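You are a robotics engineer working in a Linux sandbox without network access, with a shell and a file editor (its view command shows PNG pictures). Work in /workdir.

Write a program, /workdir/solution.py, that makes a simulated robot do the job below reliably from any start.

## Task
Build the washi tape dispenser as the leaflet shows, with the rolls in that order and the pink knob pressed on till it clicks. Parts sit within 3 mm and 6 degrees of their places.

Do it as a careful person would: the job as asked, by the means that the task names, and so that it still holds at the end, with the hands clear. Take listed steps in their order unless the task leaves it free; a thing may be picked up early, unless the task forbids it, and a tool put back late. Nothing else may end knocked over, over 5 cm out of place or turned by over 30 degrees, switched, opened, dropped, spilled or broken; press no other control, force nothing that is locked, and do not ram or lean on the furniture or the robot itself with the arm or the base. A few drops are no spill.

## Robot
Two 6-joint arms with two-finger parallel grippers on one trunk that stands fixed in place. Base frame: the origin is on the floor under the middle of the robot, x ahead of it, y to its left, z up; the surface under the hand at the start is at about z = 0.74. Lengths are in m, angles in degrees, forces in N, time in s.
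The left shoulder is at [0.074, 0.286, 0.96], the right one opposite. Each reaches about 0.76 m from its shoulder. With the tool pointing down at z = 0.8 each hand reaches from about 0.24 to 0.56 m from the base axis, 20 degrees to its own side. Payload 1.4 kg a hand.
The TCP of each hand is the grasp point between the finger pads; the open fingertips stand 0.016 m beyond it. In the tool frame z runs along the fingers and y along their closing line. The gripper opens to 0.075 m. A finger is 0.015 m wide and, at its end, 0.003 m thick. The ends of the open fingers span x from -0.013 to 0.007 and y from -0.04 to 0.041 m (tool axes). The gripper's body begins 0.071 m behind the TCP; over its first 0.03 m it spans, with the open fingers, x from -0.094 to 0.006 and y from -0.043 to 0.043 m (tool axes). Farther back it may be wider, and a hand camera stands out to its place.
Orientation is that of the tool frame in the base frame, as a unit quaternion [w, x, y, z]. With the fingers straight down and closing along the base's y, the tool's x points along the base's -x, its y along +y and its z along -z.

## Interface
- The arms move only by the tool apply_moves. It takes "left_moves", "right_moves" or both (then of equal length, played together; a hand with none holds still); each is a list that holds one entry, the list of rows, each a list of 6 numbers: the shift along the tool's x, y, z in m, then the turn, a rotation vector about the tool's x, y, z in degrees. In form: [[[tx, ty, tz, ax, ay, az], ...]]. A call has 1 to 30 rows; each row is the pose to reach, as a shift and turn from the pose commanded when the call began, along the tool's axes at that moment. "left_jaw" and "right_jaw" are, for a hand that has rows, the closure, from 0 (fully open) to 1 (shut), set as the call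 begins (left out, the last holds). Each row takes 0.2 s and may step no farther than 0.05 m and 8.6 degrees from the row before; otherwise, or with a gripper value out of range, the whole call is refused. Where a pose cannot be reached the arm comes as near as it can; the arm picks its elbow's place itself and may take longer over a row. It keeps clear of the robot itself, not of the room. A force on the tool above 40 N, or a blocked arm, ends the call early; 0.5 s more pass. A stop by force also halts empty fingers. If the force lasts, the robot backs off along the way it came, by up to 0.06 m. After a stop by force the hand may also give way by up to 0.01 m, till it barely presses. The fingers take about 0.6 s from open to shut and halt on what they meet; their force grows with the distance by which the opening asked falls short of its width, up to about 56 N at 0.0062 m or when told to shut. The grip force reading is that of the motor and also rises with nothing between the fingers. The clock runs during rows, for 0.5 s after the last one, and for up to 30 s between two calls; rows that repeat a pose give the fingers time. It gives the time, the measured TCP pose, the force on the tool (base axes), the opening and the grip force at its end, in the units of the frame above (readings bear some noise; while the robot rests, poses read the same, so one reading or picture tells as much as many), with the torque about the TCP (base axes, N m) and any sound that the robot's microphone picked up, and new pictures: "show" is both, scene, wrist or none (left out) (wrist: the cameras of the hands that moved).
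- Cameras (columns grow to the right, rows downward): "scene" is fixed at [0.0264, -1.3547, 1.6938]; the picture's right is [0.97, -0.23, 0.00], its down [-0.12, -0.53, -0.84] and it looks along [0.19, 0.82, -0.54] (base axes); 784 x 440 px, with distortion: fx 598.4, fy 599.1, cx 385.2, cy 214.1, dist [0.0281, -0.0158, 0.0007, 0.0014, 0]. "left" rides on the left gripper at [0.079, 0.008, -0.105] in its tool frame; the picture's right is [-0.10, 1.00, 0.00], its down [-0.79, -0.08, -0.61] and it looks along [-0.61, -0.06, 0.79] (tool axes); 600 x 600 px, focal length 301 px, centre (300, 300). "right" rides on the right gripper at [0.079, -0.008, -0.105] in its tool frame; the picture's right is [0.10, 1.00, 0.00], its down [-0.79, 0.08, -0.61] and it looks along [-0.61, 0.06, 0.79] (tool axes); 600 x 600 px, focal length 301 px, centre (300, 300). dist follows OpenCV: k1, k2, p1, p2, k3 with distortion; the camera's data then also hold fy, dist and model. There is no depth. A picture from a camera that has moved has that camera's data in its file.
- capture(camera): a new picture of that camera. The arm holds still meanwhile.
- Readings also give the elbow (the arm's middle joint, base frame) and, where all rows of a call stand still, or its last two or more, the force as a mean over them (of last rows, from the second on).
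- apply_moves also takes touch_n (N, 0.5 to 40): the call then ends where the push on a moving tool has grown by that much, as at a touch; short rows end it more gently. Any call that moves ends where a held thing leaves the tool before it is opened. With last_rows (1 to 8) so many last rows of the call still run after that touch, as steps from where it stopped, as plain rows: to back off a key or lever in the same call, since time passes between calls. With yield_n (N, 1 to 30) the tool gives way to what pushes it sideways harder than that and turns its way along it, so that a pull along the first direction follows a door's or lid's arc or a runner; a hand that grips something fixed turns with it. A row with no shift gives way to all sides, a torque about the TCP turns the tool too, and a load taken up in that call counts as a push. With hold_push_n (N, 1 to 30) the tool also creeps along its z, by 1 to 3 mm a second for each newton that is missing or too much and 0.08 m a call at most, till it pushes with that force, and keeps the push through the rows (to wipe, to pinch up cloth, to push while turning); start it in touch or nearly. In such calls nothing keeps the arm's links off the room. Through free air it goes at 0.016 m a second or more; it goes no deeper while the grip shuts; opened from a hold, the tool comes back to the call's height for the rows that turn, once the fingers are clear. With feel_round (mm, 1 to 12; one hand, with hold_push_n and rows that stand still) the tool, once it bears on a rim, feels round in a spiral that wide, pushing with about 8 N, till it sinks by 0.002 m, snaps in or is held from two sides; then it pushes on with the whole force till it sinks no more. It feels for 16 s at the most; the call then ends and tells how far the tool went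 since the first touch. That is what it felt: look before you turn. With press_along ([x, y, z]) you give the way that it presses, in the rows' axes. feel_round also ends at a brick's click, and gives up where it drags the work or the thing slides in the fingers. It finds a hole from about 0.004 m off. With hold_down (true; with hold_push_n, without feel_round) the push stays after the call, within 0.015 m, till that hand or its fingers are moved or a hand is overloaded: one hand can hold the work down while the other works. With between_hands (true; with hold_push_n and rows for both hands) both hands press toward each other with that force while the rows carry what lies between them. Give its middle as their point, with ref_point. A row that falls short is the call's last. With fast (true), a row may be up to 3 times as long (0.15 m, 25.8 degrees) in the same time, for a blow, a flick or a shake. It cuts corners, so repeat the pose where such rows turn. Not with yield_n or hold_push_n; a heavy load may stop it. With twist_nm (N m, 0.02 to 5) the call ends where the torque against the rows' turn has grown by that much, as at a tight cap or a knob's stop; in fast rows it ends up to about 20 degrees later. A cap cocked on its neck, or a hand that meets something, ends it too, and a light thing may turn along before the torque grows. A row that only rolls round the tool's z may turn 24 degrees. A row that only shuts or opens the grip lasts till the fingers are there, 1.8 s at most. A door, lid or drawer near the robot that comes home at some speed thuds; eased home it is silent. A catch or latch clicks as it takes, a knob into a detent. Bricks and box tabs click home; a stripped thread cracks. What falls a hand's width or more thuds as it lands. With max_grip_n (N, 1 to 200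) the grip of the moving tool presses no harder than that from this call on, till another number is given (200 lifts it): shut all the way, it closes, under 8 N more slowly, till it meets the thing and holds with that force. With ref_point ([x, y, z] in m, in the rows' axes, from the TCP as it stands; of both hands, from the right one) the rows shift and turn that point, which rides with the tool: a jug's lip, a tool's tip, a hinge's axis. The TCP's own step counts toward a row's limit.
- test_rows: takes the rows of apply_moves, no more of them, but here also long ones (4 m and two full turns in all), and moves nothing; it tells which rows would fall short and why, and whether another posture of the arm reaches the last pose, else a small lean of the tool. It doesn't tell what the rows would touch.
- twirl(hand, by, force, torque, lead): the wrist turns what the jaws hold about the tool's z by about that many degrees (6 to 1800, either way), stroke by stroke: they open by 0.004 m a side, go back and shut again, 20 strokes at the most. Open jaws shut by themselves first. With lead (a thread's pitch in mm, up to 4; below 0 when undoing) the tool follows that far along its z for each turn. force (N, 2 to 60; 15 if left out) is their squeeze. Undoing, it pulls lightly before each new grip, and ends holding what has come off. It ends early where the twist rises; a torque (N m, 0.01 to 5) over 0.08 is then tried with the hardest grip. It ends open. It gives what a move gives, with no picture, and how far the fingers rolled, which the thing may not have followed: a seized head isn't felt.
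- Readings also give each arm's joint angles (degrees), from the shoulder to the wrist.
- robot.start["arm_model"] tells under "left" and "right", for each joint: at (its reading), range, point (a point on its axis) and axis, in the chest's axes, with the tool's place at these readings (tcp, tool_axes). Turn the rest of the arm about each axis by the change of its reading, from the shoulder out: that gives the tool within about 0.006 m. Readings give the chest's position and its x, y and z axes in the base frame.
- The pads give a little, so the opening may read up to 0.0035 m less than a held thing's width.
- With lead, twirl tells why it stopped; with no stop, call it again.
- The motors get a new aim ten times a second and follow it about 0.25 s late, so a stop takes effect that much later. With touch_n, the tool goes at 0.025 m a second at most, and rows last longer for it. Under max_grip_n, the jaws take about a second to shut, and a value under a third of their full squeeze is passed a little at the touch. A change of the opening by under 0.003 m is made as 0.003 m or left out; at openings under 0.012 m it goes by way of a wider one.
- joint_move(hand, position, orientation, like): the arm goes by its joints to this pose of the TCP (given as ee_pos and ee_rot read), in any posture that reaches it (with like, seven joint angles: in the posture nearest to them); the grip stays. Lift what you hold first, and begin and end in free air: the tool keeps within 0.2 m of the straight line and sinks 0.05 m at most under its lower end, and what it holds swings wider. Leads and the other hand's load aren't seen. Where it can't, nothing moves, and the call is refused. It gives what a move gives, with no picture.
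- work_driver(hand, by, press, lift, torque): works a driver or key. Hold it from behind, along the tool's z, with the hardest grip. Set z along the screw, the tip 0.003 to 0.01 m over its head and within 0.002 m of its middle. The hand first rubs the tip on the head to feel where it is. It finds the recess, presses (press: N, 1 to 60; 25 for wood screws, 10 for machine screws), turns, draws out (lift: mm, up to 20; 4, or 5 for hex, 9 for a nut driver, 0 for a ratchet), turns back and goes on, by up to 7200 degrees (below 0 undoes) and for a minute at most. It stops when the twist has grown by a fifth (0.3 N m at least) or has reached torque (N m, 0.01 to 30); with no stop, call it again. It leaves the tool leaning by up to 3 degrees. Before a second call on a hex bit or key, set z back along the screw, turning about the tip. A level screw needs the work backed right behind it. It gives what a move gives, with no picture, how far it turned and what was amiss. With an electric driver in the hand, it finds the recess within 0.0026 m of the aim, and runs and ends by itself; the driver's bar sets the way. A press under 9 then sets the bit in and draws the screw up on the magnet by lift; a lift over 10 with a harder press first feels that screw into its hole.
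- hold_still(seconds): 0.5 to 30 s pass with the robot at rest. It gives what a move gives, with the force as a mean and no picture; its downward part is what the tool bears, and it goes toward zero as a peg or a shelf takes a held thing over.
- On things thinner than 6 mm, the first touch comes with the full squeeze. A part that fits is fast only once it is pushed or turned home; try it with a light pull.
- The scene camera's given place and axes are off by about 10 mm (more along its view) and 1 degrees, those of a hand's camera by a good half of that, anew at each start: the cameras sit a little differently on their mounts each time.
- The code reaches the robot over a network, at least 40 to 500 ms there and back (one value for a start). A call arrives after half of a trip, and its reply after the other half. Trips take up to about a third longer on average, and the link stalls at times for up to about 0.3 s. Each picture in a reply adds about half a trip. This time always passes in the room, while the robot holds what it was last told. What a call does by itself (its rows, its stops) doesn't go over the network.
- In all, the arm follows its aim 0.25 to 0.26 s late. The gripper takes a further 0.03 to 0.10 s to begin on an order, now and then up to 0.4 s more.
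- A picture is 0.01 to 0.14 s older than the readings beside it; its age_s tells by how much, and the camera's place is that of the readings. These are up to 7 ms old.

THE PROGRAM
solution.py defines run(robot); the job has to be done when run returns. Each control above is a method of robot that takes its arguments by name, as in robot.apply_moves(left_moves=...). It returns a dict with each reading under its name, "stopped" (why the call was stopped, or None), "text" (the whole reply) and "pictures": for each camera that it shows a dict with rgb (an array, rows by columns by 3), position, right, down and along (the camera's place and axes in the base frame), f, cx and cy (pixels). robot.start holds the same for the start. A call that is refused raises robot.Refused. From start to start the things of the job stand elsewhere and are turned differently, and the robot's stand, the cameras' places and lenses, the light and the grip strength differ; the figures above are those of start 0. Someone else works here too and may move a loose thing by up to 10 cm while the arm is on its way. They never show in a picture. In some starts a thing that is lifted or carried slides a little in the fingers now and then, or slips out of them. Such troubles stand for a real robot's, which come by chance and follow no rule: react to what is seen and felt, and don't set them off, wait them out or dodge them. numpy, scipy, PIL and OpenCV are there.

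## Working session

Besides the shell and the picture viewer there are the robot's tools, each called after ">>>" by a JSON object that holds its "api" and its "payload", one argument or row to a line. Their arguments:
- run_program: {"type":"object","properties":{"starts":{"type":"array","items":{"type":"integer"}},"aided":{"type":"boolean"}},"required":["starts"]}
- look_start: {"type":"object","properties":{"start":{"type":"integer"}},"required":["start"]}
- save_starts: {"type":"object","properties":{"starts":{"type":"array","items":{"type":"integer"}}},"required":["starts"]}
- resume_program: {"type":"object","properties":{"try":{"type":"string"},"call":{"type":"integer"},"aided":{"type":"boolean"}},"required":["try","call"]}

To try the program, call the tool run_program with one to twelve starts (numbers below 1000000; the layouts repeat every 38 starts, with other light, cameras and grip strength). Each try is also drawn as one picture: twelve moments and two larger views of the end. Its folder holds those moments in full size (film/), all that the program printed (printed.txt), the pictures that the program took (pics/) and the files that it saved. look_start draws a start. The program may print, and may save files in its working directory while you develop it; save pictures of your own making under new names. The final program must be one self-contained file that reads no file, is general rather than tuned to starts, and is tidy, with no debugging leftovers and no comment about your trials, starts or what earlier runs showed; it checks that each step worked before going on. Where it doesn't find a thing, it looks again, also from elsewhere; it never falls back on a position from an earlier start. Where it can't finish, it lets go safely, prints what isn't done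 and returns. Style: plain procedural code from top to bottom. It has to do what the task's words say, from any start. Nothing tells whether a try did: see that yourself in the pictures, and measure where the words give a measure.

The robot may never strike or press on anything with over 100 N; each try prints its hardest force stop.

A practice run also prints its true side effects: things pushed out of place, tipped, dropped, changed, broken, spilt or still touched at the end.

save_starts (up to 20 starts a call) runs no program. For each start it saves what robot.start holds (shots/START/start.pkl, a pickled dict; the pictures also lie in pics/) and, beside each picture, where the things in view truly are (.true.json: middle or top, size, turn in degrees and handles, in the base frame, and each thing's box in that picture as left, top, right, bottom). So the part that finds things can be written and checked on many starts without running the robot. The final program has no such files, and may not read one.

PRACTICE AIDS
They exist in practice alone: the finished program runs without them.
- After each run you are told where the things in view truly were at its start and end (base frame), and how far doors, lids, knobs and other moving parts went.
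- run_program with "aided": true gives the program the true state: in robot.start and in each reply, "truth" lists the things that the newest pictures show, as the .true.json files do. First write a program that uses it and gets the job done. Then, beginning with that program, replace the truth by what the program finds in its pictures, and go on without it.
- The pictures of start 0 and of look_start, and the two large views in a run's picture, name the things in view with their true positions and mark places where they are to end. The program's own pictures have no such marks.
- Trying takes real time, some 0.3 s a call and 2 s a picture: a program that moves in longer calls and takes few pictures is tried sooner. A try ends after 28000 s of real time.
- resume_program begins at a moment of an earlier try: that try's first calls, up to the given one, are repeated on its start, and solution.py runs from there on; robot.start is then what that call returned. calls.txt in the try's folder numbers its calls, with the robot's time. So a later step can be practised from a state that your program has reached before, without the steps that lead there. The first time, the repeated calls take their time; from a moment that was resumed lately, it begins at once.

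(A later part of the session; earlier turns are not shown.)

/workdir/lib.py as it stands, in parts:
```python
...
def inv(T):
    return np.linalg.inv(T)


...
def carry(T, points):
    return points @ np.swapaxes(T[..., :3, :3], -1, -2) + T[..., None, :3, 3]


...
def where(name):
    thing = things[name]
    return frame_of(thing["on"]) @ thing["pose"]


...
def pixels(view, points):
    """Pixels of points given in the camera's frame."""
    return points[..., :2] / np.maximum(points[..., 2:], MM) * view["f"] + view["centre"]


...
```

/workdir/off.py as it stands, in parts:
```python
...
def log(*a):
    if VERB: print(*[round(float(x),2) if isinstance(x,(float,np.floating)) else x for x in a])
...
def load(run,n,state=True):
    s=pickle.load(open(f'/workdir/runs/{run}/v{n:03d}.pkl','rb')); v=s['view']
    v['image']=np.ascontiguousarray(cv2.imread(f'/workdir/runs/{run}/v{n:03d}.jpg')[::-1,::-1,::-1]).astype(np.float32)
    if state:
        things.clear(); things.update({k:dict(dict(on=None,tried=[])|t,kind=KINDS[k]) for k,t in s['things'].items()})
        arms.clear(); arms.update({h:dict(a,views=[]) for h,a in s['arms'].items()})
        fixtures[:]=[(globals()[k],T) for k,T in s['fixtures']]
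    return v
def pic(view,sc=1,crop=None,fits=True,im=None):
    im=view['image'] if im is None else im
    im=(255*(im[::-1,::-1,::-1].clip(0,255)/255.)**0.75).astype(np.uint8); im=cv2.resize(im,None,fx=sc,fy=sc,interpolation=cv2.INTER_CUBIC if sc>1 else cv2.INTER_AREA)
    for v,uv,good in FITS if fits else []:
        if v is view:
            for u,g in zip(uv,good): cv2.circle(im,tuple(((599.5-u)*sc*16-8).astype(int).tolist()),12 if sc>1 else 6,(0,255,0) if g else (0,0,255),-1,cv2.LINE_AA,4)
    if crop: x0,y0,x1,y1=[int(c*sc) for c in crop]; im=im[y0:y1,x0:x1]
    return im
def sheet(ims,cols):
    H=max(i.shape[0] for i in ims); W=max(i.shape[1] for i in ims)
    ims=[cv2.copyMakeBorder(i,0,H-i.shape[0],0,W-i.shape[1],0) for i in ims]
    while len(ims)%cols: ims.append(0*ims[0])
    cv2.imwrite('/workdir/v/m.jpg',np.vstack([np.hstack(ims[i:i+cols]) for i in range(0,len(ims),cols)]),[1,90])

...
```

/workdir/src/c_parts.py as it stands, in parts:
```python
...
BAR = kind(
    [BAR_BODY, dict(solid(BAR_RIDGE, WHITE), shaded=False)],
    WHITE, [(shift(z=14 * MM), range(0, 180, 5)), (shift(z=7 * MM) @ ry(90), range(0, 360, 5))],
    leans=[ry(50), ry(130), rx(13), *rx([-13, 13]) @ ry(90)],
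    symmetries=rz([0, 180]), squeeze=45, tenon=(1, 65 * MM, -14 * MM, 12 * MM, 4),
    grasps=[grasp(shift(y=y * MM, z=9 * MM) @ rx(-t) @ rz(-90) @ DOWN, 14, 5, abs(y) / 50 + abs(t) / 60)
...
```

```bash
cd /workdir && cat src/d_world.py src/z_debug.py; grep -n "bar\|ridge" runs/053_start285/log.txt | head -60
```

```text
# ---------------------------------------------------------------- what is known of the room

things = {}    # name: its kind, what it is on (a hand, the base or None for the table) and its pose there
fixtures = []  # (solids, pose) of all that stays where it is
sounds = []    # what the microphone has picked up


def tool_at(hand, q):
    """Where the tool truly is at the joint angles q."""
    arm = arms[hand]
    return arm["true_foot"] @ links(q + arm["offsets"])[3]


def angles_for(hand, T):
    arm = arms[hand]
    return angles(inv(arm["true_foot"]) @ T) - arm["offsets"]


def tool(hand):
    return tool_at(hand, arms[hand]["q"])


def leeway(hand, q):
    """Degrees to the nearest joint limit; below zero where the pose is out of reach."""
    stretched = q[..., 2] + arms[hand]["offsets"][2] - LOW[2]
    return np.minimum(np.minimum(q - LOW, HIGH - q).min(-1), stretched) / DEG


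def frame_of(holder):
    return np.eye(4) if holder is None else things["base"]["pose"] if holder == "base" else tool(holder)


def where(name):
    thing = things[name]
    return frame_of(thing["on"]) @ thing["pose"]


def record(name, T, on=None):
    things[name].update(on=on, pose=inv(frame_of(on)) @ T)


def held_by(hand):
    return next((name for name, thing in things.items() if thing["on"] == hand), None)


def lose(name):
    things[name].update(last=where(name), on=None, pose=None)


def arm_scene(hand, q, width):
    arm = arms[hand]
    elbow, forearm, wrist, T = [arm["true_foot"] @ link for link in links(q + arm["offsets"])]
    return hand_scene(T, width) + [(WRIST, wrist), (ARM_LINK, forearm), (ARM_LINK, elbow)]


def room(*without):
    """The scene without the arms and without the named things."""
    return fixtures + [(thing["kind"]["solids"], where(name)) for name, thing in things.items()
                       if name not in without and thing["pose"] is not None]


def obstacles(hand, *without):
    """All that this arm has to keep clear of."""
    other = arms[OTHER[hand]]
    return room(*without, held_by(hand)) + arm_scene(OTHER[hand], other["q"], other["width"])


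def clearance(points, scene, enough=0.04):
    """How near each set of points (..., n, 3) comes to the scene."""
    flat = points.reshape(-1, 3)
    gap = np.full(len(flat), enough)
    low, high = flat.min(0), flat.max(0)
    for solids, T in scene:
        for body in solids:
            corners = carry(T, body["corners"])
            a, b = corners.min(0) - enough, corners.max(0) + enough
            if (a < high).all() and (b > low).all():
                i = np.flatnonzero(((flat > a) & (flat < b)).all(1))
                gap[i] = np.minimum(gap[i], outside(body, (flat[i] - T[:3, 3]) @ T[:3, :3]))
    return gap.reshape(points.shape[:-1])


def hand_clearance(tools, width, scene):
    """The hand's least gap to the scene, less an allowance that grows with the distance from the fingertips."""
    points = hand_skin(width)
    allowance = 0.06 * np.hypot(points[:, 0], points[:, 2] - 0.016)
    return (clearance(carry(tools, points), scene) - allowance).min(-1)


def arm_clearance(hand, q, width, scene, load=None):
    """The same for the whole arm at the joint angles q, with the points of what it holds."""
    arm = arms[hand]
    _, forearm, wrist, tools = [arm["true_foot"] @ link for link in links(q + arm["offsets"])]
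    points = np.concatenate([carry(wrist, WRIST_SKIN), carry(forearm, LINK_SKIN)], -2)
    gap = np.minimum(hand_clearance(tools, width, scene), clearance(points, scene).min(-1) - 0.01)
    return gap if load is None else np.minimum(gap, clearance(carry(tools, load), scene).min(-1))


def load_of(hand):
    held = things.get(held_by(hand))
    return held and carry(held["pose"], held["kind"]["skin"])


# ---------------------------------------------------------------- moving

FRICTION = np.array([0.29, 0.40, 0.25, 0.28, 0.22, 0.22]) * DEG  # by so much a joint trails its aim
STIFFNESS = np.array([75, 75, 75, 14, 12, 10])  # N m per radian
BACKLASH = np.array([0.12, 0, 0, 0, 0, 0]) * DEG


class Failed(Exception):
    """A step did not work."""


def read_pose(reply, hand):
    w, x, y, z = reply[hand + "_ee_rot"]
    T = shift(*reply[hand + "_ee_pos"])
    T[:3, :3] = Rotation.from_quat([x, y, z, w]).as_matrix()
    return T


def read_camera(picture):
    T = shift(*picture["position"])
    T[:3, :3] = Rotation.from_matrix(np.c_[picture["right"], picture["down"], picture["along"]]).as_matrix()
    return T


def note(reply):
    """Takes in the readings of a reply. A picture's data give the tool's turn with more digits."""
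    sounds.append(str(reply.get("heard", "")))
    for hand, arm in arms.items():
        T = read_pose(reply, hand)
        if hand in reply["pictures"]:
            T[:3, :3] = read_camera(reply["pictures"][hand])[:3, :3] @ arm["given_mount"][:3, :3].T
        arm["motors"] = angles(inv(arm["foot"]) @ T)
        arm["q"] = np.clip(arm["q"], arm["motors"] - BACKLASH, arm["motors"] + BACKLASH)
        arm["width"] = reply[hand + "_gripper_width"]
        arm["squeeze"] = reply[hand + "_grasp_force"]
        arm["force"] = np.array(reply[hand + "_contact_force"])


def take_aim(robot, hand):
    """Commands the arm to be where it is, so that the commanded pose is known."""
    arm = arms[hand]
    T = arm["foot"] @ links(arm["motors"])[3]
    x, y, z, w = Rotation.from_matrix(T[:3, :3]).as_quat().tolist()
    arm["aim"] = arm["motors"]
    try:
        note(robot.joint_move(hand=hand, position=T[:3, 3].tolist(), orientation=[w, x, y, z]))
    except robot.Refused:
        pass


def rows_to(hand, aims):
    """The rows that take the arm's aim to these joint angles."""
    return [(unpose(inv(links(arms[hand]["aim"])[3]) @ links(aims)[3]) / ([1] * 3 + [DEG] * 3)).tolist()]


def send(robot, hand, aims, pace=1.0, rest=1, **options):
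    """Sends the arm's aim through these joint angles, the slower the straighter its elbow is. Returns the last reply."""
    arm = arms[hand]
    pace = min(pace, 0.4) if held_by(hand) else pace
    way = [arm["aim"]]
    for aim in aims:
        bend = min(aim[2], way[-1][2]) - ELBOW_BEND
        stride, swing = 0.046 * pace, 8 * DEG * min(1, 2 * pace, max(0.3, bend / (45 * DEG)))
        for n in range(1, 200):
            steps = np.linspace(way[-1], aim, n + 1)
            poses = links(steps)[3]
            moves = unpose(inv(poses[:-1]) @ poses[1:]) / ([stride] * 3 + [swing] * 3)
            if max(np.linalg.norm(moves.reshape(-1, 3), axis=1).max(), abs(aim - way[-1]).max() / n / swing) <= 1:
                break
        way += list(steps[1:])
    way = np.array(way[1:] + way[-1:] * rest)
    for first in range(0, len(way), 30):
        part = way[first:first + 30]
        reply = robot.apply_moves(**{hand + "_moves": rows_to(hand, part)}, **options)
        arm["aim"] = part[-1]
        note(reply)
        log_reply(hand, reply)
        if reply["stopped"]:
            arm["aim"] = arm["motors"]
        if "out of reach" in reply["text"]:
            take_aim(robot, hand)
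            raise Failed("out of reach")
        name = held_by(hand)
        if name and (arm["width"] < things[name]["width"] - 5 * MM or "left the tool" in str(reply["stopped"])):
            lose(name)
            raise Failed(f"the {name} slipped out of the fingers")
        if reply["stopped"]:
            break
    return reply


def follow(robot, hand, path, **options):
    """Moves the joints along a path, aiming ahead by what their friction holds back."""
    arm = arms[hand]
    q, lead, aims = arm["q"], np.clip(arm["aim"] - arm["q"], -2 * FRICTION, 2 * FRICTION), []
    for target in path:
        way = np.sign(target - q) * (abs(target - q) > 0.03 * DEG)
        sticking = np.maximum(way * lead - FRICTION, 0) * np.exp(-abs(target - q) / (0.7 * DEG))
        lead = np.where(way == 0, lead, way * (FRICTION + sticking))
        aims.append(target + lead)
        q = target
    return send(robot, hand, aims, **options)


def slide(robot, hand, T, **options):
    """Moves the tool in a straight line."""
    start = tool(hand)
    x = unpose(inv(start) @ T)
    path = angles_for(hand, between(start, T, int(np.linalg.norm(x[:3]) / 0.02 + np.linalg.norm(x[3:]) / 0.1) + 1))
    if leeway(hand, path).min() < min(-3, leeway(hand, arms[hand]["q"]) - 1):
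        raise Failed("out of reach")
    return follow(robot, hand, path, **options)


def settle(robot, hand, T, within=0.7 * MM, tries=4):
    """Nudges the tool till the readings show it at T."""
    for _ in range(tries):
        if distance(tool(hand), T) < within:
            return
        slide(robot, hand, T)


def set_jaw(robot, hand, width, force=None):
    """Opens the fingers to a width; with a force, shuts them on what is between them."""
    options = {hand + "_jaw": float(np.clip(1 - width / FULL_OPENING, 0, 1)), "max_grip_n": force or 200}
    return send(robot, hand, [arms[hand]["aim"]], rest=5 if force else 1, **options)


def route(hand, goal):
    """Joint angles to pass through on a clear way to the joint angles goal."""
    arm = arms[hand]
    start, scene, load = arm["q"], obstacles(hand), load_of(hand)
    ends = np.array([start, goal])
    end_gaps = arm_clearance(hand, ends, arm["width"], scene, load)
    tools = tool_at(hand, ends)
    raised = [angles_for(hand, shift(z=up) @ tools) for up in (0.03, 0.07, 0.12)]
    backed = [angles_for(hand, tools @ shift(z=-back)) for back in (0.04, 0.09)]
    ways = [[]] + [[(q[0] + q[1]) / 2] for q in raised] + [list(q) for q in raised + backed]
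    ways += [[a[0], b[1]] for a in raised + backed for b in raised + backed if a is not b]
    for tuck in (0.2, 0.5, 1):
        ways += [[q[0], *q + tuck * (arm["park"] - q) * [0, 1, 1, 1, 0, 0], q[1]] for q in [ends] + raised + backed]
    best_gap, best = -1, None
    for way in ways:
        stops = np.array([start, *way, goal])
        if way and leeway(hand, stops[1:-1]).min() < 0:
            continue
        q = np.vstack([np.linspace(a, b, int(abs(b - a).max() / (2.5 * DEG)) + 3) for a, b in zip(stops, stops[1:])])
        away = np.linalg.norm(tool_at(hand, q)[:, None, :3, 3] - tools[:, :3, 3], axis=2)
        wanted = np.minimum(0.018, (end_gaps - MM + 0.15 * away).min(1))
        gap = (arm_clearance(hand, q, arm["width"], scene, load) - wanted).min()
        if gap > best_gap:
            best_gap, best = gap, stops[1:]
        if gap >= 0:
            break
    if best_gap < -0.008:
        raise Failed("no clear way")
    return best


def travel(robot, hand, T):
    """Takes the tool to T, clear of all that is known."""
    goal = angles_for(hand, T)
    if leeway(hand, goal) < -1:
        raise Failed("out of reach")
    reply = follow(robot, hand, np.repeat(route(hand, goal), 2, axis=0), rest=0)
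    if not reply["stopped"] and abs(arms[hand]["motors"] - goal).max() > DEG:
        reply = send(robot, hand, [arms[hand]["aim"]])
    if reply["stopped"]:
        raise Failed("stopped on the way: " + reply["stopped"])
    if distance(tool(hand), T) > 0.018:
        take_aim(robot, hand)
        raise Failed("the arm fell short")


def come_down(robot, hand, T):
    """Takes the tool to T, the last part of the way straight down."""
    above = shift(z=[0.03, 0.02, 0.01, 0]) @ T
    travel(robot, hand, above[np.argmax(leeway(hand, angles_for(hand, above)) > 0)])
    slide(robot, hand, T)


def park(robot, hand):
    if abs(arms[hand]["q"] - arms[hand]["park"]).max() > 3 * DEG:
        travel(robot, hand, tool_at(hand, arms[hand]["park"]))


# DEBUG
import pickle, time, os
np.set_printoptions(precision=2, suppress=True, linewidth=200)
DBG = dict(n=0, f=None, t0=time.time(), clock=0, calls=0, truth={})
def log(*a):
    if DBG['f'] is None: DBG['f'] = open('log.txt', 'w', buffering=1)
    print(f"[{DBG['calls']} {DBG['clock']:.0f}s {time.time()-DBG['t0']:.0f}r]", *[round(float(x), 2) if isinstance(x, (float, np.floating)) else x for x in a], file=DBG['f'])
def log_reply(hand, reply):
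    DBG['clock'] = reply['clock']
    extra = [l for l in reply['text'].split('\n') if not l.startswith(('left_', 'right_', 'chest', 'clock', 'left joints allow', 'right joints allow', 'stops so far'))]
    if extra: log('TEXT', hand, extra)
    a = arms[hand]
    with open('moves.txt', 'a') as f: print(DBG['calls'], hand, *np.r_[a['motors'] / DEG, (a['aim'] - a['motors']) / DEG, a['force'], reply[hand + '_torque'], tool(hand)[:3, 3] / MM, a['width'] / MM, reply[hand + '_grasp_force']].round(2), file=f)
def log_view(view):
    view['n'] = DBG['n']; DBG['n'] += 1
    log('VIEW', view['n'], view['hand'])
    cv2.imwrite(f"v{view['n']:03d}.jpg", view['image'][::-1, ::-1, ::-1].clip(0, 255).astype(np.uint8), [1, 95])
    state = dict(view={k: v for k, v in view.items() if k != 'image'}, things={n: {k: v for k, v in t.items() if k != 'kind'} for n, t in things.items()},
                 arms={h: {k: v for k, v in a.items() if k != 'views'} for h, a in arms.items()}, fixtures=[([k for k, v in globals().items() if v is s][0], T) for s, T in fixtures], calls=DBG['calls'])
    pickle.dump(state, open(f"v{view['n']:03d}.pkl", 'wb'))
    return view
def log_fit(view, T, points, good):
    if 'n' not in view: return
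    with open(f"v{view['n']:03d}.fit", 'ab') as f: pickle.dump((pixels(view, carry(inv(view['camera']) @ T, points)), good), f)
def dp(T): return unpose(T) / ([MM] * 3 + [DEG] * 3)
def dump_state():
    pickle.dump(dict(things={n: {k: v for k, v in t.items() if k != 'kind'} for n, t in things.items()}, arms={h: {k: v for k, v in a.items() if k != 'views'} for h, a in arms.items()},
                fixtures=[([k for k, v in globals().items() if v is s][0], T) for s, T in fixtures]), open(f"state{DBG['calls']:03d}.pkl", 'wb'))
    log('STATE', DBG['calls'])
class Counting:
    def __init__(s, r): s.r = r; s.start = r.start; s.Refused = r.Refused
    def __getattr__(s, k):
        f = getattr(s.r, k)
        def g(*a, **b):
            DBG['calls'] += 1
            return f(*a, **b)
        return g
61:[46 98s 131r] measure bar 0.15 1.0 0.99 [ 0.06 -0.04  1.32] [ 0.78 -4.21 -0.  ]
62:[46 98s 131r] measure bar 0.13 1.0 0.98 [ 0.83  0.21 -0.01] [-0.3   1.4  -0.38]
63:[46 98s 131r] measure bar 0.25 1.0 0.92 [ 0.07  0.21 -7.36] [-2.59 -3.88 -0.06]
64:[46 98s 131r] measure bar 0.28 1.0 0.86 [ 3.82  8.91 -1.33] [-1.53  2.41 -0.6 ]
65:[46 98s 131r] measure bar 0.14 1.0 0.93 [0.26 0.11 3.17] [-3.43  2.8  -0.12]
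66:[46 98s 131r] measure bar 0.24 1.0 0.92 [-0.15 -0.29  1.81] [ 1.98 -1.28  0.02]
67:[46 98s 131r] measure bar 0.26 1.0 0.92 [-1.26 -5.39 -1.32] [ 1.89  0.08 -0.27]
68:[46 98s 140r] measure bar 1.0 1.0 1.0 [-0.45 -1.73  1.93] [-0.75  0.01 -2.03]
69:[46 98s 140r] spot bar [225.26 230.6  744.97]
413:[368 752s 779r] plan bar right 44 2.55 8.71 [ 430.   -240.    811.     69.28  -69.28  -69.28]
415:[372 766s 787r] measure bar 0.7 1.0 0.98 [3.5  2.57 0.62] [-1.18 10.47 -1.45]
416:[372 766s 788r] measure bar 0.6 1.0 0.98 [ 1.88  1.3  -2.69] [ 2.02 -5.19 -2.11]
417:[372 766s 788r] ridge 0.42 0.43
419:[374 768s 789r] measure bar 0.71 1.0 0.99 [-0.92  0.27 -0.17] [ 0.34 -2.91  2.22]
420:[374 768s 789r] ridge 0.52 0.29
424:[382 787s 806r] grip bar 0.61 [-0.09  0.53 -2.91  0.13  1.2   0.24]
425:[382 787s 806r] grip wide bar 0.95 [ 0.76  0.53 -4.71  0.56  1.79  0.27]
427:[385 790s 810r] grip bar 0.93 [-0.01  0.01  0.05  0.01  0.03  0.  ]
429:[388 794s 817r] plan bar left 1 0.84 2.53 None
432:[394 812s 826r] measure bar 0.91 0.71 0.98 [-0.57  3.49  0.07] [ 8.78  3.   -0.01]
433:[394 812s 827r] ridge 0.45 0.87
434:[394 812s 827r] FAILED the bar lies the other way round
435:[396 812s 829r] plan bar left 40 0.16 6.43 [ 400.   -195.    811.      0.    127.28  127.28]
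438:[400 825s 837r] measure bar 0.37 1.0 1.0 [-12.75  -3.36  -3.23] [-5.91  8.09  2.04]
439:[400 825s 837r] measure bar 0.35 1.0 1.0 [-8.26 -4.2  -7.52] [-0.66 10.92  2.23]
440:[400 825s 837r] FAILED the bar is not where it was
444:[410 846s 852r] measure bar 0.74 1.0 0.92 [-0.58 -3.44 -0.06] [-3.75 -2.25  2.15]
445:[410 846s 852r] measure bar 0.62 1.0 1.0 [-1.13 -1.9   0.58] [-6.06  3.5   1.39]
446:[410 846s 852r] measure bar 0.48 1.0 0.9 [ 1.84  0.39 -1.94] [ 0.8  -3.01 -4.03]
447:[410 846s 852r] measure bar 0.75 1.0 0.97 [ 0.05 -0.22  2.01] [ 4.28 -0.96  0.52]
448:[410 846s 853r] measure bar 0.76 1.0 0.97 [0.   0.05 0.01] [ 0.1   0.04 -0.1 ]
449:[410 846s 853r] measure bar 0.63 1.0 1.0 [-1.42 -0.04  0.84] [-5.1   3.24  2.74]
450:[410 846s 853r] measure bar 0.61 1.0 0.89 [-0.54  0.37 -0.03] [ 0.12  2.01 -1.17]
451:[410 846s 853r] measure bar 0.9 0.53 0.01 [7.52 3.96 5.4 ] [ 3.83 -8.75 -2.21]
452:[410 846s 853r] measure bar 0.0 0.0 0.0 [-0. -0.  0.] [0. 0. 0.]
453:[410 846s 853r] measure bar 0.38 0.95 0.36 [ 4.83  2.74 -0.16] [ 8.86 -0.87 -0.58]
454:[410 846s 853r] measure bar 0.9 0.53 0.01 [7.52 3.96 5.4 ] [ 3.83 -8.75 -2.21]
455:[410 846s 853r] measure bar 0.77 0.53 0.01 [-0.14  1.01  0.59] [2.1  0.04 0.56]
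456:[410 846s 853r] measure bar 0.0 0.0 0.0 [-0. -0.  0.] [0. 0. 0.]
457:[410 846s 853r] measure bar 0.0 1.0 0.24 [-0.1   0.03  0.05] [0.31 0.07 0.19]
458:[410 846s 853r] agreed bar 0 0.69 [ 433.27 -238.7   811.    -70.19   68.03  -68.28]
459:[410 846s 853r] agreed bar 0 0.0 [432.98  84.79 763.74   0.05   0.32   1.02]
460:[410 846s 854r] measure bar 0.05 1.0 1.0 [ 0.04 -0.01  4.56] [ 3.03 -3.04  0.03]
461:[410 846s 854r] measure bar 0.28 0.96 0.88 [-0.03 -0.41  4.12] [ 1.26  0.48 -0.11]
462:[410 846s 854r] measure bar 0.52 0.98 0.96 [ -4.34 -16.72   3.38] [ 1.77 -0.8  -0.86]
463:[410 846s 854r] measure bar 0.17 1.0 1.0 [-0.03  0.12  0.51] [ 0.66 -4.33  0.13]
464:[410 846s 854r] measure bar 0.49 0.99 0.97 [0.2  0.09 2.11] [3.34 4.24 0.21]
465:[410 846s 854r] measure bar 0.53 1.0 0.99 [ 3.47  0.69 -3.81] [-2.38  1.2   2.  ]
466:[410 846s 854r] measure bar 0.2 0.99 0.94 [-0.13  0.12  2.25] [-0.28  0.77 -0.07]
467:[410 846s 854r] measure bar 0.19 0.99 0.91 [-0.41  1.62 -0.73] [-0.31 -1.4  -1.03]
468:[410 846s 855r] measure bar 0.24 1.0 1.0 [-0.13  0.03  0.6 ] [ 3.67 -4.45  0.07]
469:[410 846s 855r] measure bar 0.29 0.92 0.96 [-4.7   1.69  5.71] [ 2.92 -3.32  2.05]
470:[410 846s 855r] measure bar 0.27 0.92 0.51 [ 0.11 -0.06 -3.1 ] [-9.86 -1.62 -0.13]
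471:[410 846s 855r] measure bar 0.17 0.92 0.98 [ 0.21 -0.19 -5.3 ] [ 5.15 -0.49 -0.06]
472:[410 846s 856r] measure bar 0.38 0.86 0.82 [-0.11 -0.14  8.06] [14.06  4.35  0.36]
473:[410 846s 856r] measure bar 0.43 0.85 0.8 [-0.92 -0.9  -1.86] [ 1.69 -0.46 -0.21]
474:[410 846s 856r] measure bar 0.37 0.99 0.42 [ 0.39 -0.06  0.33] [-2.45  0.33  0.  ]
475:[410 846s 856r] measure bar 0.42 1.0 0.41 [3.68 9.36 0.86] [-0.82  0.9   1.8 ]
476:[410 846s 856r] sightings bar [(0.49, array([606., 155., 754.])), (0.44, array([598., -92., 759.])), (0.38, array([604., 174., 753.])), (0.24, array([ 175., -599.,  747.]))]
477:[410 846s 856r] measure bar 0.47 0.2 0.54 [-1.77 -1.04  2.77] [-1.71  0.29 -1.7 ]
```

```bash
cd /workdir && grep -n "VIEW\|FAILED\|plan\|ridge\|set down\|width\|TEXT\|GAVE" runs/053_start285/log.txt | awk -F: '$1>410' | head -60 | cut -c1-160
```

```text
411:[362 743s 763r] TEXT right ['heard: snap']
413:[368 752s 779r] plan bar right 44 2.55 8.71 [ 430.   -240.    811.     69.28  -69.28  -69.28]
414:[372 766s 787r] VIEW 97 right
417:[372 766s 788r] ridge 0.42 0.43
418:[374 768s 789r] VIEW 98 right
420:[374 768s 789r] ridge 0.52 0.29
422:[378 774s 794r] width 31.7 33.5
423:[382 787s 806r] VIEW 99 right
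426:[385 790s 810r] VIEW 100 right
428:[386 792s 811r] set down [ 0.69  0.75 -0.28 -0.03 -0.17  0.23]
429:[388 794s 817r] plan bar left 1 0.84 2.53 None
431:[394 812s 826r] VIEW 101 left
433:[394 812s 827r] ridge 0.45 0.87
434:[394 812s 827r] FAILED the bar lies the other way round
435:[396 812s 829r] plan bar left 40 0.16 6.43 [ 400.   -195.    811.      0.    127.28  127.28]
437:[400 825s 836r] VIEW 102 left
440:[400 825s 837r] FAILED the bar is not where it was
441:[406 836s 844r] VIEW 103 right
442:[408 840s 848r] VIEW 104 right
443:[410 846s 852r] VIEW 105 right
709:[410 846s 904r] plan bar left 50 0.13 6.47 [ 400.   -195.    811.      0.    127.28  127.28]
711:[416 888s 922r] VIEW 106 left
714:[416 888s 922r] ridge 0.63 0.93
715:[416 888s 922r] FAILED the bar lies the other way round
716:[418 888s 926r] plan bar left 1 2.56 2.53 None
718:[424 906s 934r] VIEW 107 left
720:[424 906s 934r] ridge 0.51 0.97
721:[424 906s 934r] FAILED the bar lies the other way round
722:[426 906s 937r] plan bar right 65 1.32 5.46 [ 505. -165.  811.   90.    0.    0.]
723:[431 922s 944r] VIEW 108 right
726:[431 922s 944r] FAILED the bar is not where it was
727:[436 930s 948r] VIEW 109 right
728:[438 934s 951r] VIEW 110 right
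729:[440 940s 955r] VIEW 111 right
1002:[440 940s 1006r] plan bar left 51 0.12 6.69 [ 460.   -195.    811.      0.    127.28  127.28]
1004:[445 980s 1028r] VIEW 112 left
1007:[445 980s 1029r] FAILED the bar is not where it was
1008:[451 991s 1034r] VIEW 113 right
1009:[453 995s 1036r] VIEW 114 right
1010:[455 1001s 1040r] VIEW 115 right
1292:[455 1001s 1085r] plan bar left 0 inf 6.3 [ 460.   -195.    811.     41.77 -100.84 -100.84]
1293:[455 1001s 1085r] FAILED the bar is out of reach
1294:[457 1001s 1098r] plan bar left 0 inf 6.3 [ 460.   -195.    811.     41.77 -100.84 -100.84]
1295:[457 1001s 1098r] FAILED the bar is out of reach
1296:[459 1001s 1101r] plan bar left 0 inf 6.3 [ 460.   -195.    811.     41.77 -100.84 -100.84]
1297:[459 1001s 1102r] FAILED the bar is out of reach
1298:[461 1001s 1105r] plan bar left 0 inf 6.3 [ 460.   -195.    811.     41.77 -100.84 -100.84]
1299:[461 1001s 1105r] FAILED the bar is out of reach
1300:[463 1001s 1109r] plan bar left 0 inf 6.3 [ 460.   -195.    811.     41.77 -100.84 -100.84]
1301:[463 1001s 1110r] FAILED the bar is out of reach
1302:[465 1001s 1113r] plan bar left 0 inf 6.3 [ 460.   -195.    811.     41.77 -100.84 -100.84]
1303:[465 1001s 1113r] FAILED the bar is out of reach
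1304:[467 1001s 1117r] plan bar left 0 inf 6.3 [ 460.   -195.    811.     41.77 -100.84 -100.84]
1305:[467 1001s 1117r] FAILED the bar is out of reach
1306:[469 1001s 1121r] plan bar left 0 inf 6.3 [ 460.   -195.    811.     41.77 -100.84 -100.84]
1307:[469 1001s 1121r] FAILED the bar is out of reach
1308:[471 1001s 1125r] plan bar left 0 inf 6.3 [ 460.   -195.    811.     41.77 -100.84 -100.84]
1309:[471 1001s 1125r] FAILED the bar is out of reach
1310:[473 1001s 1128r] plan bar left 0 inf 6.3 [ 460.   -195.    811.     41.77 -100.84 -100.84]
1311:[473 1001s 1128r] FAILED the bar is out of reach
```

```bash
cd /workdir && python3 show.py 053_start285 4 0.6 97 98 99 100 101 102 103 104 105 106 107 108 >/dev/null; cat runs/053_start285/printed.txt | head; grep -i -n "bar" runs/053_start285/*.txt | grep -v "log.txt" | head
```

```text
Stopped, as the bar is out of reach. Not in place: bar
runs/053_start285/printed.txt:1:Stopped, as the bar is out of reach. Not in place: bar
```

View /workdir/v/m.jpg

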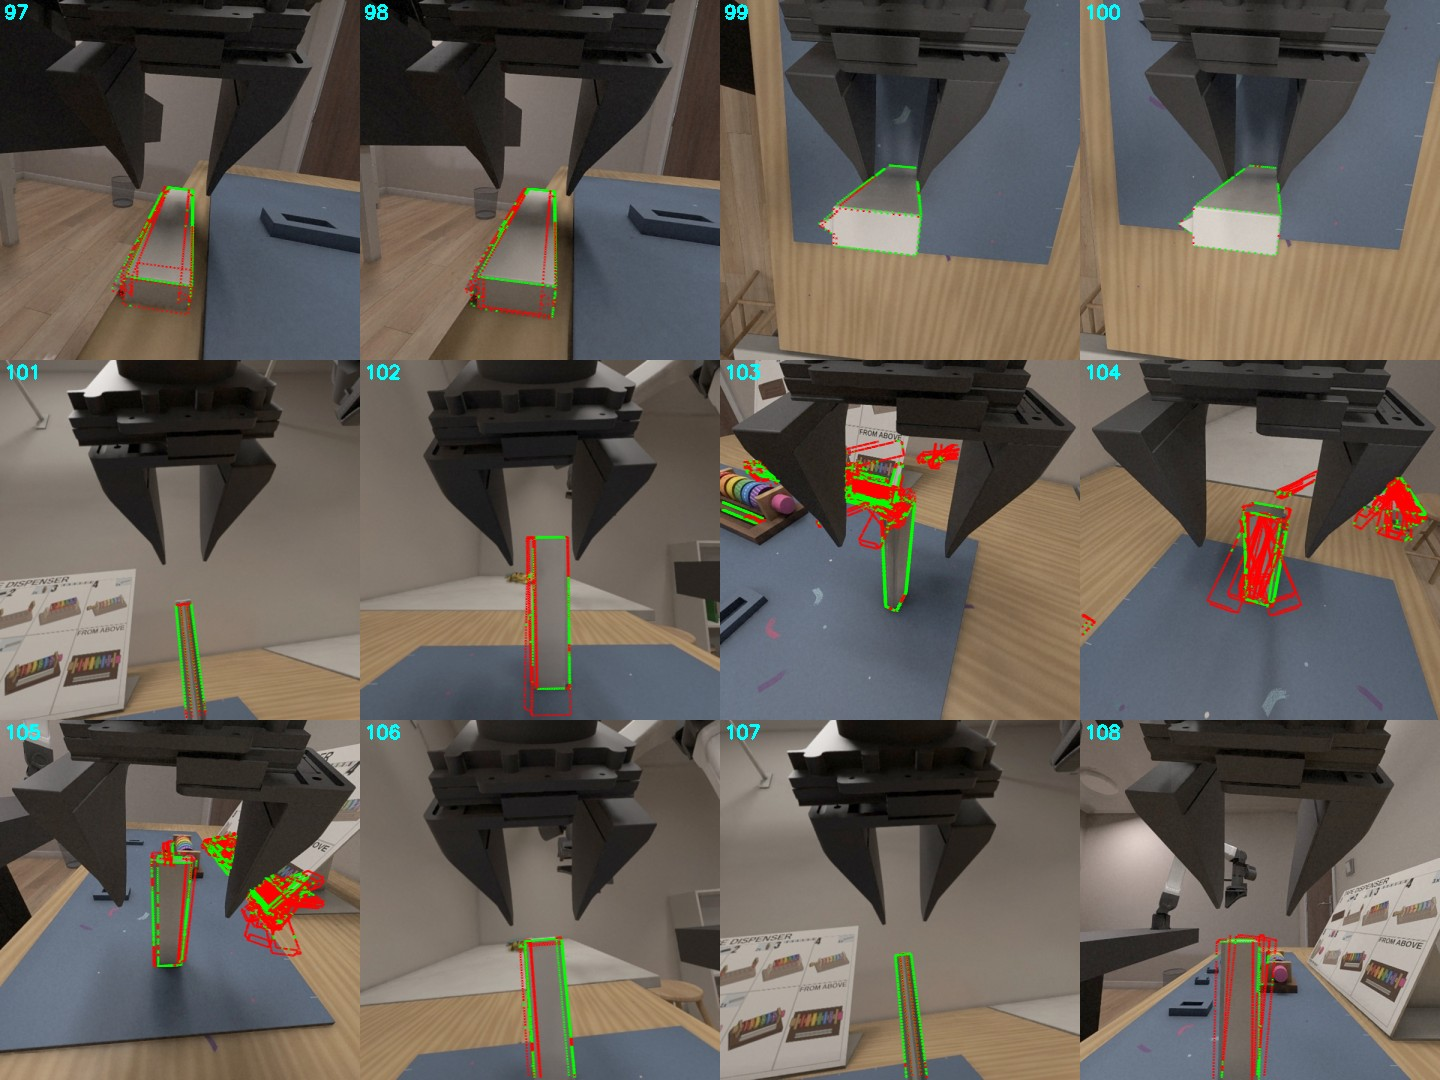

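```bash
cd /workdir && python3 - <<'E'
import pickle
L=pickle.load(open('layouts.pkl','rb'))
for k in range(38):
    for t in L[k]:
        if t['name']=='tear bar' and t['tilt']>10: print(k,[round(x,3) for x in t['centre']],round(t['yaw']),round(t['tilt']))
print([k for k in range(38) if not any(t['name']=='tear bar' for t in L[k])])
E
grep -H "ridge" runs/0[3-5]*/log.txt | cut -c1-120
```

```text
6 [0.192, 0.006, 0.747] -91 90
7 [0.281, -0.192, 0.748] -109 98
17 [0.224, -0.22, 0.747] 63 98
19 [0.235, 0.227, 0.747] 96 90
[]
runs/035_start6/log.txt:[6 686s 14r] ridge 0.32 0.79
runs/036_start6/log.txt:[6 686s 13r] ridge 0.33 0.78
runs/036_start6/log.txt:[13 702s 26r] ridge 0.7 0.32
runs/036_start6/log.txt:[22 720s 43r] ridge 0.71 0.31
runs/036_start6/log.txt:[31 739s 59r] ridge 0.63 0.23
runs/036_start6/log.txt:[40 758s 76r] ridge 0.76 0.33
runs/036_start6/log.txt:[49 775s 92r] ridge 0.77 0.25
runs/036_start6/log.txt:[58 790s 108r] ridge 0.7 0.35
runs/036_start6/log.txt:[68 808s 125r] ridge 0.71 0.3
runs/036_start6/log.txt:[76 822s 139r] ridge 0.57 0.48
runs/036_start6/log.txt:[84 838s 153r] ridge 0.74 0.32
runs/036_start6/log.txt:[93 857s 168r] ridge 0.77 0.33
runs/036_start6/log.txt:[102 874s 184r] ridge 0.7 0.34
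runs/036_start6/log.txt:[121 914s 225r] ridge 0.69 0.51
runs/036_start6/log.txt:[135 938s 253r] ridge 0.99 0.65
runs/036_start6/log.txt:[162 999s 322r] ridge 0.98 0.66
runs/037_start131/log.txt:[395 814s 1112r] ridge 0.76 0.34
runs/037_start131/log.txt:[410 843s 1149r] ridge 0.76 0.49
runs/037_start133/log.txt:[368 763s 1011r] ridge 0.66 0.48
runs/037_start133/log.txt:[377 776s 1026r] ridge 0.4 0.36
runs/037_start133/log.txt:[406 864s 1152r] ridge 0.91 0.68
runs/037_start133/log.txt:[418 887s 1177r] ridge 0.93 0.64
runs/037_start133/log.txt:[433 917s 1209r] ridge 0.29 0.3
runs/038_start6/log.txt:[18 689s 23r] ridge 0.33 0.66
runs/039_start6/log.txt:[17 692s 15r] ridge 0.36 0.77
runs/039_start6/log.txt:[83 712s 39r] ridge 0.71 0.55
runs/039_start6/log.txt:[135 734s 63r] ridge 0.72 0.41
runs/039_start6/log.txt:[176 754s 83r] ridge 0.69 0.28
runs/039_start6/log.txt:[239 776s 108r] ridge 0.78 0.33
runs/039_start6/log.txt:[310 798s 135r] ridge 0.67 0.38
runs/039_start6/log.txt:[333 841s 166r] ridge 0.65 0.22
runs/040_start159/log.txt:[350 755s 899r] ridge 0.7 0.38
runs/040_start159/log.txt:[367 794s 931r] ridge 0.31 0.24
runs/040_start159/log.txt:[369 796s 933r] ridge 0.5 0.37
runs/052_start273/log.txt:[355 814s 763r] ridge 0.8 0.29
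runs/052_start273/log.txt:[372 855s 794r] ridge 0.32 0.31
runs/052_start273/log.txt:[374 857s 796r] ridge 0.34 0.35
runs/052_start297/log.txt:[447 939s 946r] ridge 0.85 0.56
runs/053_start285/log.txt:[372 766s 788r] ridge 0.42 0.43
runs/053_start285/log.txt:[374 768s 789r] ridge 0.52 0.29
runs/053_start285/log.txt:[394 812s 827r] ridge 0.45 0.87
runs/053_start285/log.txt:[416 888s 922r] ridge 0.63 0.93
runs/053_start285/log.txt:[424 906s 934r] ridge 0.51 0.97
```

```bash
cd /workdir && cat > t_ridge.py <<'E'
exec(open('off.py').read())
import re,glob
cases=[]
for f in sorted(glob.glob('runs/0[3-5]*/log.txt')):
    run=f.split('/')[1]
    if 'start6' in run and run!='039_start6': continue
    n=None
    for l in open(f):
        m=re.search(r'VIEW (\d+)',l)
        if m: n=int(m.group(1))
        if '] ridge' in l: cases.append((run,n,l.split('ridge')[1].strip()))
ims=[]
for run,n,r in cases:
    try: v=load(run,n)
    except Exception as e: print(run,n,e); continue
    T=where('bar'); uv=pixels(v,carry(inv(v['camera'])@T,BAR['skin'])); c=599-(uv.min(0)+uv.max(0))/2
    x0,y0=np.clip(c-150,0,300).astype(int)
    im=pic(v,1,(x0,y0,x0+300,y0+300),fits=False).copy(); cv2.putText(im,f'{run[:3]}_{run[9:]} {n} {r}',(3,14),0,0.5,(0,255,255),1); ims.append(im)
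sheet(ims,6); print(len(ims))
E
python3 t_ridge.py
```

```text
26
```

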